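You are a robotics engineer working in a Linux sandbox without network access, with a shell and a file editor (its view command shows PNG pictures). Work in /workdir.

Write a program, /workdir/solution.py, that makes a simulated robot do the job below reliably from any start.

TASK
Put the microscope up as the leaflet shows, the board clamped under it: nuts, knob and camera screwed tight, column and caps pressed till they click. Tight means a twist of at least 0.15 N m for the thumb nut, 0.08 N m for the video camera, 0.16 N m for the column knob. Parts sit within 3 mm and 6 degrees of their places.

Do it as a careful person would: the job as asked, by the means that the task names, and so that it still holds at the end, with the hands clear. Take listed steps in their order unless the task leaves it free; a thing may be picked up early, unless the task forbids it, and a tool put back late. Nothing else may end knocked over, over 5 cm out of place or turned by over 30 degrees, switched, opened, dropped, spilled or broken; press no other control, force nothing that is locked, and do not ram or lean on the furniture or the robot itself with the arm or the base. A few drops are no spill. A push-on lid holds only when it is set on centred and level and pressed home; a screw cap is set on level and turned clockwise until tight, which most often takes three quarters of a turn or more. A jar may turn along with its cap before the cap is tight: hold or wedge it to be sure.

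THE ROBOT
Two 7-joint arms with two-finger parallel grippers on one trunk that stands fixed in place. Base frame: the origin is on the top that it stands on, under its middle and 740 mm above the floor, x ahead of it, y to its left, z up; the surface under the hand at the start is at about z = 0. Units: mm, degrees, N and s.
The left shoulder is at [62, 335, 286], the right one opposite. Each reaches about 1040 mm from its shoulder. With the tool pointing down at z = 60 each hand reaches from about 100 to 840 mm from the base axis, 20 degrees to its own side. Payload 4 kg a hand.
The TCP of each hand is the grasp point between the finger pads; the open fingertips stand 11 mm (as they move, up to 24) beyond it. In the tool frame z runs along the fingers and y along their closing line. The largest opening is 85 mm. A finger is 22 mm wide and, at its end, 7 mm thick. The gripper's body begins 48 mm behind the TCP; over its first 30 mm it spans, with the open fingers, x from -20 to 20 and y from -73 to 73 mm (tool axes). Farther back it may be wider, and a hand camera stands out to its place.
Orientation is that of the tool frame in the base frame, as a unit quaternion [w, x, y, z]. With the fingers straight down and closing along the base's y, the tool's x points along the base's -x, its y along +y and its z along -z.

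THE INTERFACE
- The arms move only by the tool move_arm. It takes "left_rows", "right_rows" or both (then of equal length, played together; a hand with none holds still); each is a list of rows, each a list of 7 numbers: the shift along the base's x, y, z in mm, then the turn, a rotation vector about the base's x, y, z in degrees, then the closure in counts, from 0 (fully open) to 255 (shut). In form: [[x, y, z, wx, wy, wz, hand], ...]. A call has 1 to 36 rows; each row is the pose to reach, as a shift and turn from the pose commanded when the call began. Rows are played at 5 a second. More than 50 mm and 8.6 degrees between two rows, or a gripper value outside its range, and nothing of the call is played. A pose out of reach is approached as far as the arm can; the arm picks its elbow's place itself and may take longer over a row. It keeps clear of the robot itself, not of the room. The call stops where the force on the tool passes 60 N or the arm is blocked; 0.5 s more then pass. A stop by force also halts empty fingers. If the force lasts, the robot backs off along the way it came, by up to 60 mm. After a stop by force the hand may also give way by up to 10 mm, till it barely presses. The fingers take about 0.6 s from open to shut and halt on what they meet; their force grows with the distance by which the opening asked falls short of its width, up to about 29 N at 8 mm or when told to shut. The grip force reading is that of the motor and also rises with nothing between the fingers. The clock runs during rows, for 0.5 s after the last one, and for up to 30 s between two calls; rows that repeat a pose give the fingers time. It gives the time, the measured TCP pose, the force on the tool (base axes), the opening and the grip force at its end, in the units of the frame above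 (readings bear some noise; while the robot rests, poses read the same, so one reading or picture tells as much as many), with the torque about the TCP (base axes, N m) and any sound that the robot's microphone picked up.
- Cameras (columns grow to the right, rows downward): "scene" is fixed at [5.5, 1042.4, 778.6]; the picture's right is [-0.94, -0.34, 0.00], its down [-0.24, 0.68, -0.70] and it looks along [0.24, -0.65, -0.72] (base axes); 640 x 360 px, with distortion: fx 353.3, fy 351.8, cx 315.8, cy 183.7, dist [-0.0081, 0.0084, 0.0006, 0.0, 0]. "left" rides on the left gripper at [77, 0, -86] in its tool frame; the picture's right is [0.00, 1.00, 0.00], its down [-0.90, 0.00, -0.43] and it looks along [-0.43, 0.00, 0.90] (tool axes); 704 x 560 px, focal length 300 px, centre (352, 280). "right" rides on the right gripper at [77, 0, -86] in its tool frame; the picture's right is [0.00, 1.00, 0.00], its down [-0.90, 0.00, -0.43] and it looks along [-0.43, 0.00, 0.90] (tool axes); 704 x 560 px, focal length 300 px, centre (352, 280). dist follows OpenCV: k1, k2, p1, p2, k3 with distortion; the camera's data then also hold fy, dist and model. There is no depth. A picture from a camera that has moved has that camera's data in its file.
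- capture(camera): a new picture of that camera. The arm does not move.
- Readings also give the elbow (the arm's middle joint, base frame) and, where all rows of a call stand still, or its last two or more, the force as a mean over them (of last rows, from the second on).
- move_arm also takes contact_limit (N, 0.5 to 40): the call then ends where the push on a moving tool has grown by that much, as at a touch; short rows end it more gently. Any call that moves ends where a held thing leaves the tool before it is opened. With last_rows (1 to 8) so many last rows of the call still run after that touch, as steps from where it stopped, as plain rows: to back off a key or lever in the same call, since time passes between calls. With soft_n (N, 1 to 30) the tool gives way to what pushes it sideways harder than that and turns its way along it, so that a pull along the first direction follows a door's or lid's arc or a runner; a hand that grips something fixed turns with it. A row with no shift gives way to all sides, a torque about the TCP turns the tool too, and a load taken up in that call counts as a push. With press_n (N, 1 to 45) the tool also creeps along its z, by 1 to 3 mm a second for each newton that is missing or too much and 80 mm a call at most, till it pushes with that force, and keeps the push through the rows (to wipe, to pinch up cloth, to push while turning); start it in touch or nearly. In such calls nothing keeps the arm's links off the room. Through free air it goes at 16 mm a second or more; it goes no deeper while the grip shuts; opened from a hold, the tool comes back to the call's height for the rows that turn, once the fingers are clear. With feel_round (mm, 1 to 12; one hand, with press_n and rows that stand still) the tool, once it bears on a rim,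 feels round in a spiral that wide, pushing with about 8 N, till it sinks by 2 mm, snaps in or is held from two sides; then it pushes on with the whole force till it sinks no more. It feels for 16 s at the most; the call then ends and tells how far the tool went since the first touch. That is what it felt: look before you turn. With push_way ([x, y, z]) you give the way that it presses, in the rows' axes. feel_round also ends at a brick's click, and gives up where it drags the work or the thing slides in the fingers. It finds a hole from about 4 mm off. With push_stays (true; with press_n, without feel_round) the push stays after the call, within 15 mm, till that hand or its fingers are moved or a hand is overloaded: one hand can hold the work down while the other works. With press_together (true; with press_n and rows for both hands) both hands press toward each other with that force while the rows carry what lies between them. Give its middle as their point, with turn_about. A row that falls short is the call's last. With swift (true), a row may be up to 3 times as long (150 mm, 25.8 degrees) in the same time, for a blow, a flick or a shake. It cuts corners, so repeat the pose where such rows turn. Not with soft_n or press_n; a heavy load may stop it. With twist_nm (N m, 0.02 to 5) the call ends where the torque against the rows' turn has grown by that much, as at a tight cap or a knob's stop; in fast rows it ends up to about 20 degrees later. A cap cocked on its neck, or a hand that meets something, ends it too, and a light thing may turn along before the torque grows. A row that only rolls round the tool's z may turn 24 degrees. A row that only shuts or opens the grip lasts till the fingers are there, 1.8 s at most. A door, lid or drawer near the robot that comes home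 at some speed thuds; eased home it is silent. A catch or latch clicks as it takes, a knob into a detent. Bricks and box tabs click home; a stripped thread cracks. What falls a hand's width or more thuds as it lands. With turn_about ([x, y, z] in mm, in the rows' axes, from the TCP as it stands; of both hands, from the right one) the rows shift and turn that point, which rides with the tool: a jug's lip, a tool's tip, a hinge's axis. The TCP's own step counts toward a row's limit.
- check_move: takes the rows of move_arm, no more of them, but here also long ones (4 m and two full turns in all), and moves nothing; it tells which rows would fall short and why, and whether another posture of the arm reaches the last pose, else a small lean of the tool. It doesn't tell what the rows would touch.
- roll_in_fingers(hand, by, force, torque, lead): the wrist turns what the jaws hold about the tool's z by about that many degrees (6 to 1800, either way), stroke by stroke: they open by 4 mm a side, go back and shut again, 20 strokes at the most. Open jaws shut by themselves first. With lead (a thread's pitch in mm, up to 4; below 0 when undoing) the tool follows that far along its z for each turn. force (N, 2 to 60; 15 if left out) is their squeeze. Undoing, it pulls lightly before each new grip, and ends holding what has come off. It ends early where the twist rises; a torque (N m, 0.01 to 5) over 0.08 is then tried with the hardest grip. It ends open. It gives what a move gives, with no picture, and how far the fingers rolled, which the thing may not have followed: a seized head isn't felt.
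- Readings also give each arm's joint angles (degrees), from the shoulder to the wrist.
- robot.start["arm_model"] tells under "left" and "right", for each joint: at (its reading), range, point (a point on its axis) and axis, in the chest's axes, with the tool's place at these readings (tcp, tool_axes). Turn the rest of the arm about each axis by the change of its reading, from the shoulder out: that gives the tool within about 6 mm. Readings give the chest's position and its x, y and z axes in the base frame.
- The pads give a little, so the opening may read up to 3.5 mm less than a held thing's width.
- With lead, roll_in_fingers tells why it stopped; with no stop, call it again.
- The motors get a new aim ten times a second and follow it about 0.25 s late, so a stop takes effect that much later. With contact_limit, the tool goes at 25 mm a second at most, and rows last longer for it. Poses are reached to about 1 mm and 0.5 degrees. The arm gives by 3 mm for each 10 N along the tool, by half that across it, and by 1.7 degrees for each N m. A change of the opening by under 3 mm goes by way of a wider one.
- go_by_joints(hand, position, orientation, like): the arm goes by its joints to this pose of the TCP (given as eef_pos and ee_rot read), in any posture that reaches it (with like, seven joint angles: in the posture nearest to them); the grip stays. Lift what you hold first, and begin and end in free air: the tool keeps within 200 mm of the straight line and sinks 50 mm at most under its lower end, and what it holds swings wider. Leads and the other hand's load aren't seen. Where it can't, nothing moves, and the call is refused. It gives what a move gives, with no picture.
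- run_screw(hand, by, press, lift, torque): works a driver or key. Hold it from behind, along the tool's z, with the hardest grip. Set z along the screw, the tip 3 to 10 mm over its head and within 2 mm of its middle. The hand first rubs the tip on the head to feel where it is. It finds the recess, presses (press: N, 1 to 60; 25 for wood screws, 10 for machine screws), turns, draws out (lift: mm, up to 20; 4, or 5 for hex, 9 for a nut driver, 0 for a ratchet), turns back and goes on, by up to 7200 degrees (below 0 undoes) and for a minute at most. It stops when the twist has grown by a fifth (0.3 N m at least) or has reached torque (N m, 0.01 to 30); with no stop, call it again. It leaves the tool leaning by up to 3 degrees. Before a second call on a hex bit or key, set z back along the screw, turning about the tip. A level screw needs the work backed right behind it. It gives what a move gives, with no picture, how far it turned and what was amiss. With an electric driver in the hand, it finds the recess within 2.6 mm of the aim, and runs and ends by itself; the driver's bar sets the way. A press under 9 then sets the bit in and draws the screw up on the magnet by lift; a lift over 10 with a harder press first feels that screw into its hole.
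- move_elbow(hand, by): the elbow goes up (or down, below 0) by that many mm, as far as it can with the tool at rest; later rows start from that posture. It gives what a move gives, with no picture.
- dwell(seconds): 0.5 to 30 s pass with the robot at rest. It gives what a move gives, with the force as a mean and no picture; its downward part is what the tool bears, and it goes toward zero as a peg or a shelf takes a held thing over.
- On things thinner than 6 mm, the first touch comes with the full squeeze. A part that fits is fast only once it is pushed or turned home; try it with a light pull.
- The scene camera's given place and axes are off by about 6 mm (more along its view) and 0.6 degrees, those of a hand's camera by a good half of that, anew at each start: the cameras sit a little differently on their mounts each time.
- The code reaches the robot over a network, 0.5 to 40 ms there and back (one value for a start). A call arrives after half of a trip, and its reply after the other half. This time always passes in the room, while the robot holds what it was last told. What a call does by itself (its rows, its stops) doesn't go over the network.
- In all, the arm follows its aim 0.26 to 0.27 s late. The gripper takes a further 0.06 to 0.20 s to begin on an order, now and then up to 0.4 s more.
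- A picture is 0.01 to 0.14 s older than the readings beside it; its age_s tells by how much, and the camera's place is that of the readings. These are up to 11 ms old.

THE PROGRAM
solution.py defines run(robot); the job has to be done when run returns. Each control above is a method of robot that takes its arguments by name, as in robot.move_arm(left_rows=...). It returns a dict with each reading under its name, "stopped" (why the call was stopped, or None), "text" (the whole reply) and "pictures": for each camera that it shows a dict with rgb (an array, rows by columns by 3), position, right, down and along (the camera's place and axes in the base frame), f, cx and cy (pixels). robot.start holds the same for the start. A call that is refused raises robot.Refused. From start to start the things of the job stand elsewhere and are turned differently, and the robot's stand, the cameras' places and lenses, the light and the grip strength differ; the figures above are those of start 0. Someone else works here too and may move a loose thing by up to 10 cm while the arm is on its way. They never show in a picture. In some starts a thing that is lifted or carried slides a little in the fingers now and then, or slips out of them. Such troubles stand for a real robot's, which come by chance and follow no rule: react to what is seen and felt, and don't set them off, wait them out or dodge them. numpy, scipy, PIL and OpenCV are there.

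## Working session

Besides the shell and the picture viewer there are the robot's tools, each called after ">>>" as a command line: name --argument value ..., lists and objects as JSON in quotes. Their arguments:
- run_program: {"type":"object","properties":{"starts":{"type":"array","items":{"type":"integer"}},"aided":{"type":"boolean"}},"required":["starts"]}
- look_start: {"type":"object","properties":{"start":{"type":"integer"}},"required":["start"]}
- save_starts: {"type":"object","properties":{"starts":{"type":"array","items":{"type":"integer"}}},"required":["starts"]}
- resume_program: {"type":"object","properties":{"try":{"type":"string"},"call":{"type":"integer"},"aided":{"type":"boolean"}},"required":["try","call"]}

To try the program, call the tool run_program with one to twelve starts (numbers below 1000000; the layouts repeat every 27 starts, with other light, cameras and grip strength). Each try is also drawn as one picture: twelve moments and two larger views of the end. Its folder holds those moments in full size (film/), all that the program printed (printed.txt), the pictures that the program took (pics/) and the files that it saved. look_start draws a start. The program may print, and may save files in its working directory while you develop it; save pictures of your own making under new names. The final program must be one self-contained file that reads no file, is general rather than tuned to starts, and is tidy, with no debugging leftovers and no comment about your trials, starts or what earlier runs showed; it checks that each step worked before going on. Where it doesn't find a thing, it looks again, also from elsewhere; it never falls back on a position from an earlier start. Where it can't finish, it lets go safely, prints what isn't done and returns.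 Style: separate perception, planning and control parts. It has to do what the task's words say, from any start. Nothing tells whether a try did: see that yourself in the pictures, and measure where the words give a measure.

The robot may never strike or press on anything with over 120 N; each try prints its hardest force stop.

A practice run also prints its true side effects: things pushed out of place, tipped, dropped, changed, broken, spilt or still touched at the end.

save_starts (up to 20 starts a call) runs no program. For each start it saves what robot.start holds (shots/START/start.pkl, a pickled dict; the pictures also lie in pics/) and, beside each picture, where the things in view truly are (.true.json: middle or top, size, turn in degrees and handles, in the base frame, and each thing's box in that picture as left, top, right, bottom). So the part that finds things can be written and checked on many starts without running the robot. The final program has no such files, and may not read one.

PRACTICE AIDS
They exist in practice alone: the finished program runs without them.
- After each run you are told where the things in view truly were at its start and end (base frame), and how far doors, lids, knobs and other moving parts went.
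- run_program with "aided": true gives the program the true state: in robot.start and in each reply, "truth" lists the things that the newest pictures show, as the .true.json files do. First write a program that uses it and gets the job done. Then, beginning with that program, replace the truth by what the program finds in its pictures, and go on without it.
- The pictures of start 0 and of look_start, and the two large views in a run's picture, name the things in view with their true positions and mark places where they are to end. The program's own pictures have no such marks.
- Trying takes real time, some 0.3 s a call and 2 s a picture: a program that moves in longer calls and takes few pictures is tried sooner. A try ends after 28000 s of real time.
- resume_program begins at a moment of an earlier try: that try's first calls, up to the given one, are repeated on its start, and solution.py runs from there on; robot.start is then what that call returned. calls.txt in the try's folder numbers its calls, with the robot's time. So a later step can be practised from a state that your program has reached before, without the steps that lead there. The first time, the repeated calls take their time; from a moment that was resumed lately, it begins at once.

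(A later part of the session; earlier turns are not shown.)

View /workdir/view/a.png

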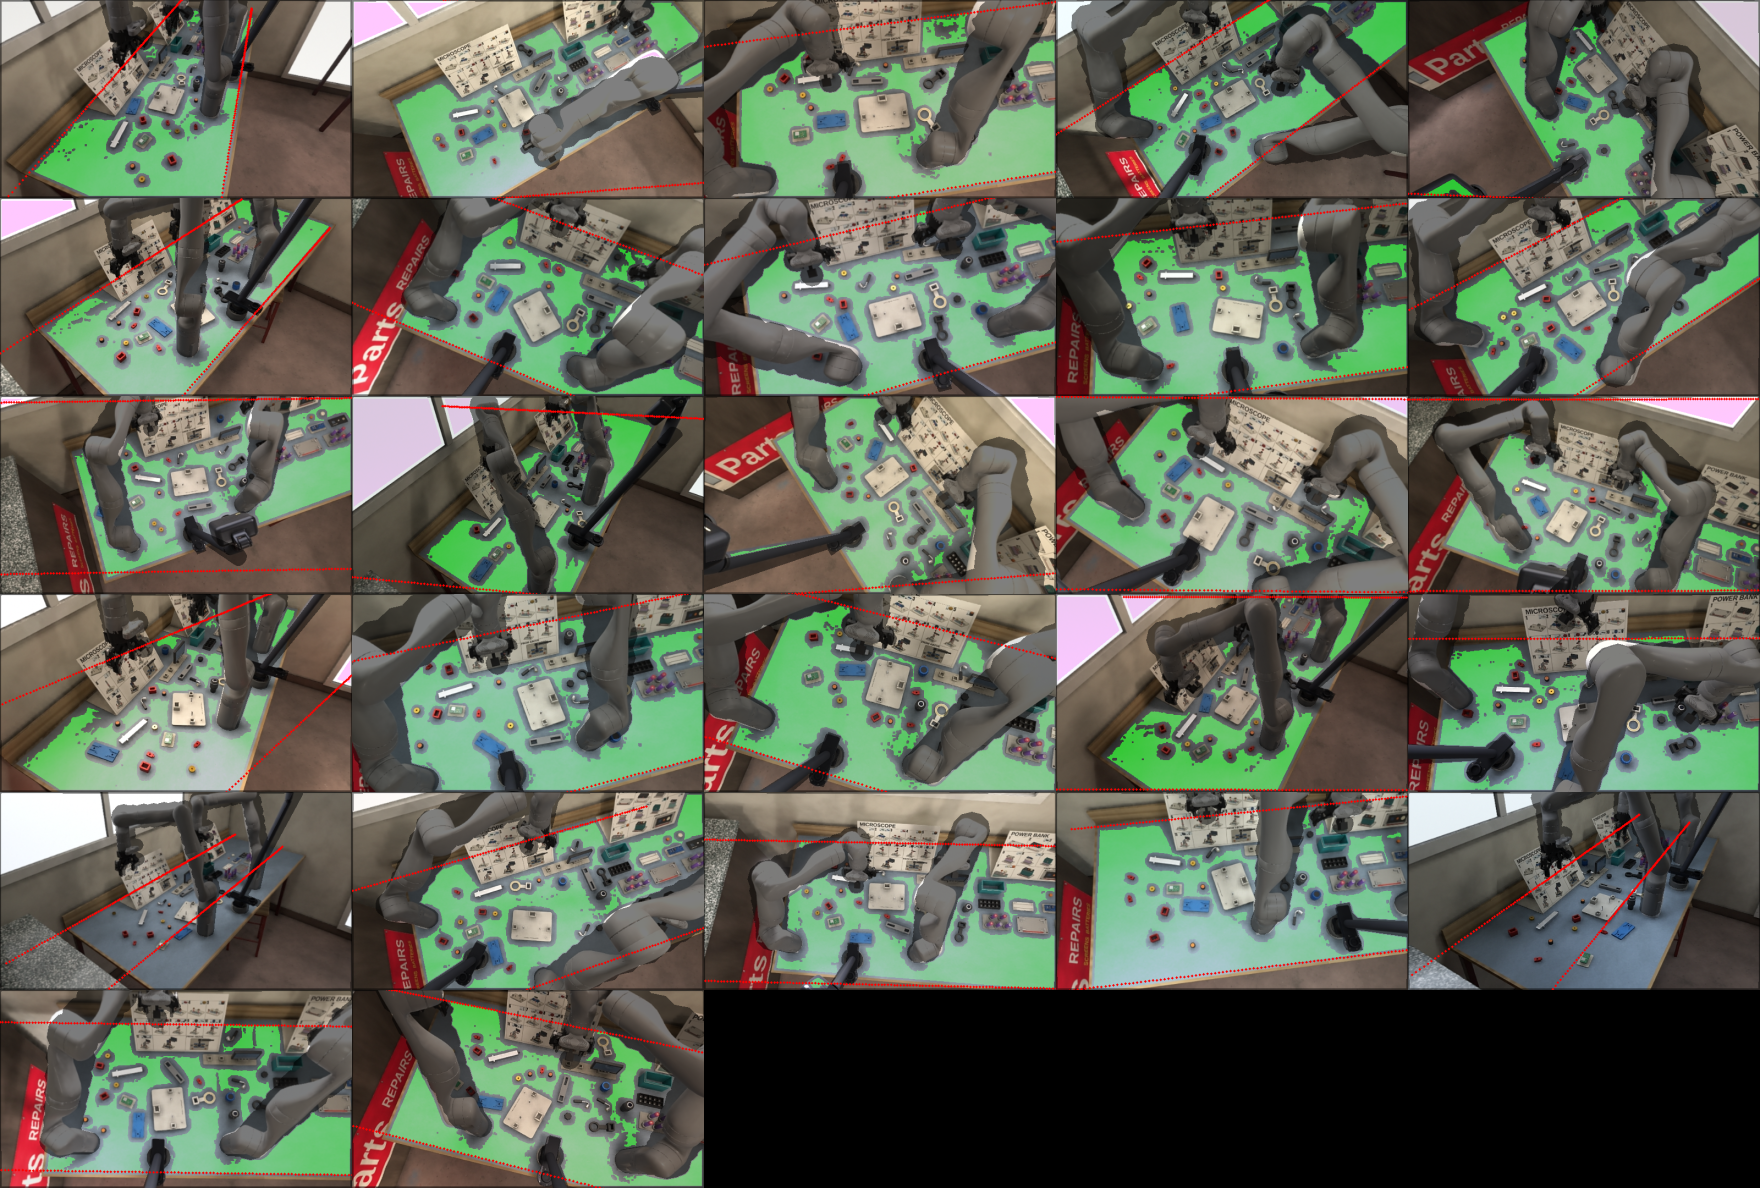

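```bash
cd /workdir && ls && ls src dev && cat src/00_head.py
```

```text
dev
dims.txt
pics
runs
shots
solution.py
src
start0
view
dev:
crops.py
kin0.py
lib.py
measure.py
mont.py
overview.py
plib.py
rect.py
seg0.py
wall0.py
xlib.py

src:
00_head.py
10_kit.py
15_arm.py
20_views.py
"""Assembles the board microscope that the leaflet shows.

The file has these parts: geometry, the kit's shapes, perception, planning, control and the job.
Lengths are in mm, angles in degrees, and poses are 4 x 4 matrices in the robot's base frame
unless a name or a docstring says otherwise.
"""
import itertools
from dataclasses import dataclass, field
from functools import cached_property, lru_cache

import cv2
import numpy as np
from scipy.spatial import ConvexHull, cKDTree
from scipy.spatial.transform import Rotation

cv2.setNumThreads(1)


# ======================================================================================
# Geometry
# ======================================================================================

X, Y, Z = np.eye(3)


def shift(x=0.0, y=0.0, z=0.0):
    pose = np.eye(4)
    pose[:3, 3] = x, y, z
    return pose


def turn(vector):
    """The pose that turns by a rotation vector."""
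    pose = np.eye(4)
    pose[:3, :3] = cv2.Rodrigues(np.radians(np.asarray(vector, float)))[0]
    return pose


def turn_vector(pose):
    return Rotation.from_matrix(pose[..., :3, :3]).as_rotvec(degrees=True)


def inverse(pose):
    return np.linalg.inv(pose)


def carry(pose, points):
    """Points given in the frame of a pose (or of each of several), in its parent's frame."""
    points = np.asarray(points, float)
    if pose.ndim == 2:
        return points @ pose[:3, :3].T + pose[:3, 3]
    return points @ pose[:, :3, :3].transpose(0, 2, 1) + pose[:, None, :3, 3]


def length(vectors):
    return np.sqrt(np.einsum("...i,...i", vectors, vectors))


def unit(vectors):
    return vectors / np.maximum(length(vectors), 1e-9)[..., None]


def wrap(angle):
    return (angle + 180.0) % 360.0 - 180.0


def heading(vector):
    return np.degrees(np.arctan2(vector[..., 1], vector[..., 0]))


def angle_between(a, b):
    return np.degrees(np.arccos(np.clip(np.sum(unit(a) * unit(b), -1), -1.0, 1.0)))


def gap(a, b):
    """The distance and the angle between two poses."""
    cosine = (np.sum(a[:3, :3] * b[:3, :3]) - 1.0) / 2.0
    return length(a[:3, 3] - b[:3, 3]), np.degrees(np.arccos(np.clip(cosine, -1.0, 1.0)))


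def turned_about(point, vector):
    """The motion that turns about a point."""
    return shift(*point) @ turn(vector) @ shift(*-np.asarray(point, float))


def moved(pose, step):
    """A pose after a step (a shift, then a rotation vector) in its own axes."""
    return pose @ shift(*step[:3]) @ turn(step[3:])


def spin(angles, axis=2):
    """Poses that turn by each of the angles about one of the frame's axes."""
    angles = np.radians(np.asarray(angles, float))
    poses = np.tile(np.eye(4), angles.shape + (1, 1))
    a, b = (axis + 1) % 3, (axis + 2) % 3
    poses[..., a, a] = poses[..., b, b] = np.cos(angles)
    poses[..., b, a] = np.sin(angles)
    poses[..., a, b] = -np.sin(angles)
    return poses


def lattice(*axes):
    return np.stack(np.meshgrid(*axes, indexing="ij"), -1).reshape(-1, len(axes))


def between(start, end, spacing):
    """Points from one place to another, both included."""
    start, end = np.asarray(start, float), np.asarray(end, float)
    return np.linspace(start, end, int(np.ceil(length(end - start) / spacing)) + 1)


def thinned(points, spacing):
    """The indices of one point in each cell of a grid."""
    cells = np.floor(points / spacing).astype(np.int64)
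    return np.unique(cells @ 4096 ** np.arange(points.shape[1]), return_index=True)[1]


def rectangle(width, depth, corner=0.0):
    """An outline about the origin, anticlockwise, with corners of the given radius."""
    points = []
    for k, (sx, sy) in enumerate(((1, 1), (-1, 1), (-1, -1), (1, -1))):
        for angle in np.radians(90 * k + np.array((0, 30, 60, 90) if corner else (0,))):
            points.append((sx * (width / 2 - corner) + corner * np.cos(angle),
                           sy * (depth / 2 - corner) + corner * np.sin(angle)))
    return np.array(points)


def circle(diameter, sides=24):
    angles = np.arange(sides) * 2 * np.pi / sides
    return np.c_[np.cos(angles), np.sin(angles)] * diameter / (1 + np.cos(np.pi / sides))


class Solid:
    """A convex body, lofted through outlines at rising heights, less some convex holes."""

    def __init__(self, colour, levels, pose=np.eye(4), holes=()):
        self.colour, self.pose, self.holes = colour, pose, holes
        local = np.array([np.c_[outline, np.full(len(outline), z)] for z, outline in levels])
        low, high = local.min((0, 1)), local.max((0, 1))
        self.middle, self.half = pose @ shift(*(low + high) / 2), (high - low) / 2
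        self.round = local.shape[1] > 16
        rings = carry(pose, local)
        onward = np.roll(rings, -1, 1)
        sides = unit(np.cross((onward - rings)[:-1], rings[1:] - rings[:-1]))
        lid = np.broadcast_to(pose[:3, 2], sides[:1].shape)
        faces = np.concatenate([-lid, sides, lid])
        self.rings, self.sides = rings, sides
        self.normals = np.vstack([sides.reshape(-1, 3), -pose[:3, 2], pose[:3, 2]])
        on_faces = np.vstack([rings[:-1].reshape(-1, 3), rings[0, 0], rings[-1, 0]])
        self.offsets = np.sum(self.normals * on_faces, 1)
        level_edges = np.stack([rings, onward, faces[:-1], faces[1:]], 2)
        rising_edges = np.stack([rings[:-1], rings[1:], np.roll(sides, 1, 1), sides], 2)
        own = np.concatenate([level_edges, rising_edges]).reshape(-1, 4, 3)
        # Each edge: its two ends and the outward normals of the two faces that meet in it.
        self.edges = np.concatenate([own] + [hole.edges_as_hole() for hole in holes])

    def edges_as_hole(self):
        edges = self.edges.copy()
        walls = np.abs(edges[:, 2:] @ self.pose[:3, 2]) < 0.99
        edges[:, 2:][walls] *= -1
        return edges

    def skin(self, spacing):
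        """Points all over the surface, and the outward normal at each."""
        quads = [(below[k - 1], below[k], above[k - 1], above[k], normals[k - 1])
                 for below, above, normals in zip(self.rings, self.rings[1:], self.sides)
                 for k in range(len(normals))]
        for ring, normal in zip(self.rings[[0, -1]], self.normals[-2:]):
            quads += [(ring[k - 1], ring[k], ring.mean(0), ring.mean(0), normal)
                      for k in range(len(ring))]
        points, normals = [], []
        for a, b, c, d, normal in quads:
            across = int(max(length(b - a), length(d - c)) / spacing) + 2
            along = int(max(length(c - a), length(d - b)) / spacing) + 2
            patch = np.linspace(np.linspace(a, b, across), np.linspace(c, d, across), along)
            points.append(patch.reshape(-1, 3))
            normals.append(np.tile(normal, (across * along, 1)))
        points, normals = np.concatenate(points), np.concatenate(normals)
        kept = self.depth_of(points - 0.05 * normals) > -0.03
        return points[kept], normals[kept]

    def depth_of(self, points):
        """How deep points lie inside the body (below zero outside)."""
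        depth = (self.offsets - points @ self.normals.T).min(1)
        for hole in self.holes:
            depth = np.minimum(depth, -hole.depth_of(points))
        return depth

    def span(self, eye, rays, grown):
        """The shares of each ray from the eye at which it enters and leaves the outer body."""
        rate = rays @ self.normals.T
        rate[np.abs(rate) < 1e-9] = 1e-9
        share = (self.offsets + grown - self.normals @ eye) / rate
        return (np.where(rate < 0, share, 0.0).max(1),
                np.minimum(np.where(rate > 0, share, 1.0).min(1), 1.0))

    def hides(self, eye, rays):
        """Which rays from the eye pass through the body before they end."""
        hidden = np.zeros(len(rays), bool)
        to_middle = self.middle[:3, 3] - eye
        passing = to_middle @ to_middle - (rays @ to_middle) ** 2 / np.sum(rays * rays, 1)
        near = np.flatnonzero(passing < self.half @ self.half)
        if len(near):
            enter, leave = self.span(eye, rays[near], -0.15)
            blocked = enter < leave
            for hole in self.holes:
                hole_enter, hole_leave = hole.span(eye, rays[near], 0.15)
                blocked &= ~((hole_enter <= enter) & (hole_leave >= leave))
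            hidden[near] = blocked
        return hidden


def box(colour, width, depth, low, high, x=0.0, y=0.0, corner=0.0, holes=()):
    outline = rectangle(width, depth, corner)
    return Solid(colour, [(low, outline), (high, outline)], shift(x, y), holes)


def lathe(colour, profile, pose=np.eye(4), holes=()):
    """A round body; the profile lists pairs of height and diameter."""
    return Solid(colour, [(z, circle(diameter)) for z, diameter in profile], pose, holes)


def disc(colour, diameter, low, high, x=0.0, y=0.0, holes=()):
    return lathe(colour, [(low, diameter), (high, diameter)], shift(x, y), holes)


def tapered(colour, profile, x=0.0, y=0.0):
    """A bar; the profile lists triples of height, width and depth."""
    return Solid(colour, [(z, rectangle(w, d)) for z, w, d in profile], shift(x, y))


def rod(colour, start, end, diameter):
    way = np.subtract(end, start)
    lean = unit(np.cross(Z, way)) * angle_between(Z, way)
    return lathe(colour, [(0, diameter), (length(way), diameter)], shift(*start) @ turn(lean))
```

```bash
cd /workdir && cat src/10_kit.py
```

```text
# ======================================================================================
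# The kit: shapes of the parts and the leaflet's steps
# ======================================================================================

@dataclass(frozen=True)
class Grip:
    """Two opposite faces by which a part can be held; they face along its x (0) or y (1)."""
    axis: int
    width: float
    breadth: float
    low: float
    high: float
    x: float = 0.0
    y: float = 0.0


@dataclass(eq=False)
class Kind:
    """A sort of thing. Its frame has z up and the origin at the bottom, as it sits when fitted."""
    name: str
    solids: list
    grips: tuple = ()
    symmetry: int = 1               # how many turns about z leave it the same
    finger_floor: float = 1.0       # when it is in its place, fingertips stay above this height
    found_at: float = 0.0           # the height of the stand on which it is laid out
    found_lying: bool = False

    @cached_property
    def corners(self):
        return np.concatenate([solid.rings.reshape(-1, 3) for solid in self.solids])

    @cached_property
    def centre(self):
        """The centre of gravity."""
        low, high = self.corners.min(0), self.corners.max(0)
        points = low + (high - low) * lattice(*[np.arange(0.02, 1, 0.04)] * 3)
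        return points[self.contains(points)].mean(0)

    @cached_property
    def radius(self):
        return length(self.corners - self.centre).max()

    @cached_property
    def likenesses(self):
        return spin(np.arange(self.symmetry) * 360 / self.symmetry)

    def contains(self, points, without=None):
        return np.any([np.zeros(len(points), bool)]
                      + [solid.depth_of(points) > 0 for solid in self.solids
                         if solid is not without], 0)

    @cached_property
    def edges(self):
        """Samples along the edges: each a point, the edge's direction and its faces' normals."""
        spacing, samples = max(1.2, self.radius / 40), []
        for solid in self.solids:
            start, end, first, second = solid.edges.transpose(1, 0, 2)
            counts = np.maximum(1, np.round(length(end - start) / spacing).astype(int))
            share = np.concatenate([(np.arange(count) + 0.5) / count for count in counts])
            start, end, first, second = np.repeat(solid.edges, counts, 0).transpose(1, 0, 2)
            points = start + (end - start) * share[:, None]
            outer, one, other = (self.contains(points + 0.15 * way, without=solid)
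                                 for way in (first + second, first - second, second - first))
            real = np.where(outer, one != other, ~one & ~other)
            samples.append(np.stack([points, unit(end - start), first, second], 1)[real])
        return np.concatenate(samples)

    @cached_property
    def skin(self):
        """Points on the outer surface, their normals and their colours."""
        spacing = np.clip(self.radius / 25, 2.5, 8.0)
        patches = [solid.skin(spacing) for solid in self.solids]
        points, normals = (np.concatenate(part) for part in zip(*patches))
        colours = np.repeat([solid.colour for solid in self.solids], [len(p) for p, _ in patches])
        bare = np.flatnonzero(~self.contains(points + 0.1 * normals))
        kept = bare[thinned(points[bare] + 0.4 * spacing * normals[bare], 0.7 * spacing)]
        return points[kept], normals[kept], colours[kept]

    @cached_property
    def rests(self):
        """The different poses in which it can lie on a level surface at height zero."""
        hull, rests = ConvexHull(self.corners), []
        for corners, plane in zip(self.corners[hull.simplices], hull.equations):
            down, sides = plane[:3], np.roll(corners, -1, 0) - corners
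            inward = unit(np.cross(sides, self.centre - corners)) @ down
            alike = self.likenesses[:, :3, :3] @ -down
            if ((inward.min() > -0.02 or inward.max() < 0.02)
                    and all(angle_between(alike, rest[2, :3]).min() > 12 for rest in rests)):
                axis = unit(np.cross(down, -Z)) if abs(down[2]) < 0.9999 else X
                rests.append(shift(z=-plane[3]) @ turn(axis * angle_between(down, -Z)))
        return rests

    @cached_property
    def usual_rests(self):
        if self.found_lying:
            return [rest for rest in self.rests if abs(rest[2, 1]) > 0.95]
        return [shift(z=self.found_at)]


ROUND = 24


def sleeve(colour, height, width=36, x=0.0, holes=()):
    """A block that slides over the column."""
    return box(colour, width, 28, 0, height, x=x, corner=3,
               holes=[box(colour, 24.6, 16.6, 0, height), *holes])


def socket(width, depth, low, high, x, y):
    """A socket with a chamfered mouth for a bar of the given section."""
    hole = tapered("pale", [(low, width + 0.6, depth + 0.6), (high - 3, width + 0.6, depth + 0.6),
                            (high, width + 4, depth + 4)], x, y)
    return box("pale", width + 8.8, depth + 8.8, low, high, x, y, holes=[hole])


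def ring_on_sleeve(name, colour, height, outside, inside, thickness):
    solids = [sleeve(colour, height), box(colour, 18, 56 - inside / 2 - 2, 0, thickness,
                                          y=-41 + inside / 4),
              disc(colour, outside, 0, thickness, y=-70,
                   holes=[disc(colour, inside, 0, thickness, y=-70)])]
    link = 56 - outside / 2
    return Kind(name, solids, (Grip(0, 18, link - 4, 0, thickness, y=-14 - link / 2),
                               Grip(0, 36, 22, 0, height), Grip(1, 28, 30, thickness + 1, height)))


def screen_solids(low):
    return [box("dark", 40, 10, low, low + 16), box("dark", 128, 14, low + 16, low + 96),
            box("glass", 116, 0.4, low + 22, low + 90, y=-7)]


BOTH = (1, -1)
FOOT = Kind("foot", [
    box("pale", 200, 150, 2, 14, corner=10), socket(24, 16, 14, 38.5, 0, 55),
    *(socket(12, 12, 14, 30.5, 85 * side, -15) for side in BOTH),
    *(lathe("metal", [(14, 6), (38.5, 6), (40, 4)], shift(42 * side, -15)) for side in BOTH),
    *(disc("metal", 5.5, 14, 22.5, 72.5 * side, -57) for side in BOTH)])
STAGE = Kind("stage plate", [
    box("blue", 116, 54, 0, 8, holes=[disc("blue", 7.2, 0, 8, 42 * side) for side in BOTH]),
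    *(box("blue", 24, 2.5, 8, 11, 44 * x, 10 * y) for x in BOTH for y in BOTH)],
    (Grip(1, 54, 60, 0, 8),), symmetry=2)
BOARD = Kind("logic board", [
    box("green", 52, 28, 0, 4), box("metal", 16, 17.6, 4, 5, -11, 3.2)],
    (Grip(1, 28, 36, 0, 4), Grip(0, 52, 24, 0, 4)), finger_floor=0.4, found_at=12)
CLAMP = Kind("board clamp", [
    box("red", 26, 16, 0, 10, holes=[disc("red", 7.3, 0, 10)]), box("red", 7, 8, 4.5, 10, -16.5)],
    (Grip(1, 16, 26, 0, 10),), finger_floor=4.3)
NUT = Kind("thumb nut", [
    disc("brass", 14, 0, 3), disc("brass", 24.3, 3, 12.5, holes=[disc("brass", 6, 3, 12.5)])],
    (Grip(1, 24.3, 2, 3, 12.5),), symmetry=ROUND, finger_floor=2.5)
CAP = Kind("dimmer cap", [disc("dark", 21.6, 0, 15), disc("orange", 16.5, 15, 16)],
           (Grip(1, 21.6, 2, 0, 15),), symmetry=ROUND, finger_floor=3.5)
COLUMN = Kind("column", [
    tapered("metal", [(0, 21, 13), (2, 24, 16), (149.5, 24, 16), (153, 19.6, 11.6)]),
    box("metal", 36, 15.8, 24.3, 30), disc("metal", 7.8, 153, 162)],
    (Grip(0, 24, 16, 45, 120), Grip(1, 16, 24, 60, 140)), symmetry=2, finger_floor=32,
    found_lying=True)
SPACER = Kind("column spacer", [sleeve("red", 24)],
              (Grip(0, 36, 22, 0, 24), Grip(1, 28, 30, 0, 24)), symmetry=2, finger_floor=3)
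RING_LIGHT = ring_on_sleeve("ring light", "pale", 24, 58, 38, 10)
LENS_ARM = ring_on_sleeve("lens arm", "dark", 30, 46, 30.6, 14)
BRACKET = Kind("screen bracket", [sleeve("grey", 20, 134, 49, [box("grey", 41, 10.8, 0, 20, 88)])],
               (Grip(1, 28, 80, 0, 20, x=50),), finger_floor=3)
KNOB = Kind("column knob", [disc("dark", 19.5, 0, 11), disc("dark", 31.5, 11, 23)],
            (Grip(1, 31.7, 2, 11, 23),), symmetry=ROUND, finger_floor=8)
LENS = Kind("zoom lens", [
    disc("dark", 30, 0, 32), disc("dark", 40, 32, 70.5), disc("metal", 24, 70.5, 75.7),
    disc("glass", 17.5, 75.7, 76)], (Grip(1, 40, 2, 33, 70),), symmetry=ROUND, finger_floor=36)
VIDEO = Kind("video camera", [
    disc("metal", 38, 0, 5), disc("blue", 40.5, 5, 40), disc("dark", 28, 40, 40.3)],
    (Grip(1, 41.4, 2, 5, 39),), symmetry=ROUND, finger_floor=10)
SCREEN = Kind("screen", screen_solids(0), (Grip(1, 14, 128, 20, 96),), finger_floor=25)
LAMP = Kind("side lamp", [
    tapered("dark", [(0, 10, 10), (1.5, 12, 12), (38, 12, 12)]), disc("metal", 4.8, 38, 58.5),
    rod("metal", (0, 0, 58), (-6.6, 0, 68.4), 4.8),
    lathe("metal", [(0, 9), (5, 18), (20, 18)], shift(-11.3, 0, 68.5) @ turn(Y * -120))],
    (Grip(0, 12, 12, 19, 38), Grip(1, 12, 12, 19, 38)), finger_floor=19, found_lying=True)

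RACK_SOCKETS = (-115, -175)
RACK = Kind("rack", [box("pale", 280, 56, 0, 4, x=-70, corner=5), box("pale", 50, 20, 4, 21),
                     *(socket(12, 12, 4, 21, x, 0) for x in RACK_SOCKETS)])
SCREEN_IN_RACK = shift(z=7)
FULL_RACK = Kind("screen in its rack", RACK.solids + screen_solids(SCREEN_IN_RACK[2, 3]))
BOARD_STAND = Kind("board stand", [box("pale", 70, 50, 0, 4, corner=5),
                                   box("pale", 36, 16, 4, 12)])
LEAFLET = Kind("leaflet", [Solid("paper", [(x, np.array([(0, 0), (190, 0), (160, 266)]))
                                           for x in (-223, 223)], spin(90) @ spin(90, 0))])
ROBOT_STAND = Kind("robot's stand", [
    disc("grey", 98, 0, 87), box("dark", 190, 47, 87, 106, x=-20),
    rod("grey", (-5, 0, 100), (-185, 0, 770), 42),
    *(disc("pale", 98, 0, 335, 60, 330 * side) for side in BOTH)])

LAID_OUT = {LEAFLET: 2, FOOT: 1, FULL_RACK: 1, STAGE: 1, COLUMN: 1, BRACKET: 1, RING_LIGHT: 1,
            LENS_ARM: 1, BOARD: 1, LENS: 1, VIDEO: 1, LAMP: 2, SPACER: 2, CLAMP: 2, KNOB: 1,
            NUT: 2, CAP: 2}


@dataclass(frozen=True)
class Thread:
    run: float              # how far the part sinks from the thread's start until it is tight
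    turns: float
    twist: float            # N m, with a margin over what counts as tight
    press: float = 0.0      # N, to wedge a counterpart that would otherwise turn along


@dataclass(frozen=True, eq=False)
class Step:
    """A part goes straight down into a place on its host."""
    name: str
    kind: Kind
    host: Kind
    place: np.ndarray       # in the host's frame; for a screwed part, the start of its thread
    travel: float           # from where part and host can first meet down to the place
    clicks: bool = False
    thread: Thread = None


def on_column(name, kind, height):
    return Step(name, kind, COLUMN, shift(z=height), 162 - height)


def pair(kind, x, y, z, travel, **fastening):
    return [Step(f"{side} {kind.name}", kind, FOOT, shift(sign * x, y, z) @ spin(90 - 90 * sign),
                 travel, **fastening) for side, sign in (("right", 1), ("left", -1))]


STEPS = [
    Step("stage plate", STAGE, FOOT, shift(0, -15, 14), 26),
    Step("logic board", BOARD, STAGE, shift(z=8), 4),
    *pair(CLAMP, 42, -15, 22, 18),
    *pair(NUT, 42, -15, 38, 2, thread=Thread(6, 6, 0.25)),
    *pair(CAP, 72.5, -57, 14, 9, clicks=True),
    Step("column", COLUMN, FOOT, shift(0, 55, 14), 24.5, clicks=True),
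    on_column("lower spacer", SPACER, 30),
    on_column("ring light", RING_LIGHT, 54),
    on_column("lens arm", LENS_ARM, 78),
    on_column("upper spacer", SPACER, 108),
    on_column("screen bracket", BRACKET, 132),
    Step("column knob", KNOB, COLUMN, shift(z=159.5), 2.5, thread=Thread(7, 6, 0.27)),
    Step("zoom lens", LENS, LENS_ARM, shift(0, -70, -18), 32),
    Step("video camera", VIDEO, LENS, shift(z=74.5), 1.5, thread=Thread(3.5, 3, 0.13, press=20)),
    Step("screen", SCREEN, BRACKET, shift(88, 0, 4), 16),
    *pair(LAMP, 85, -15, 14, 16.5),
]
```

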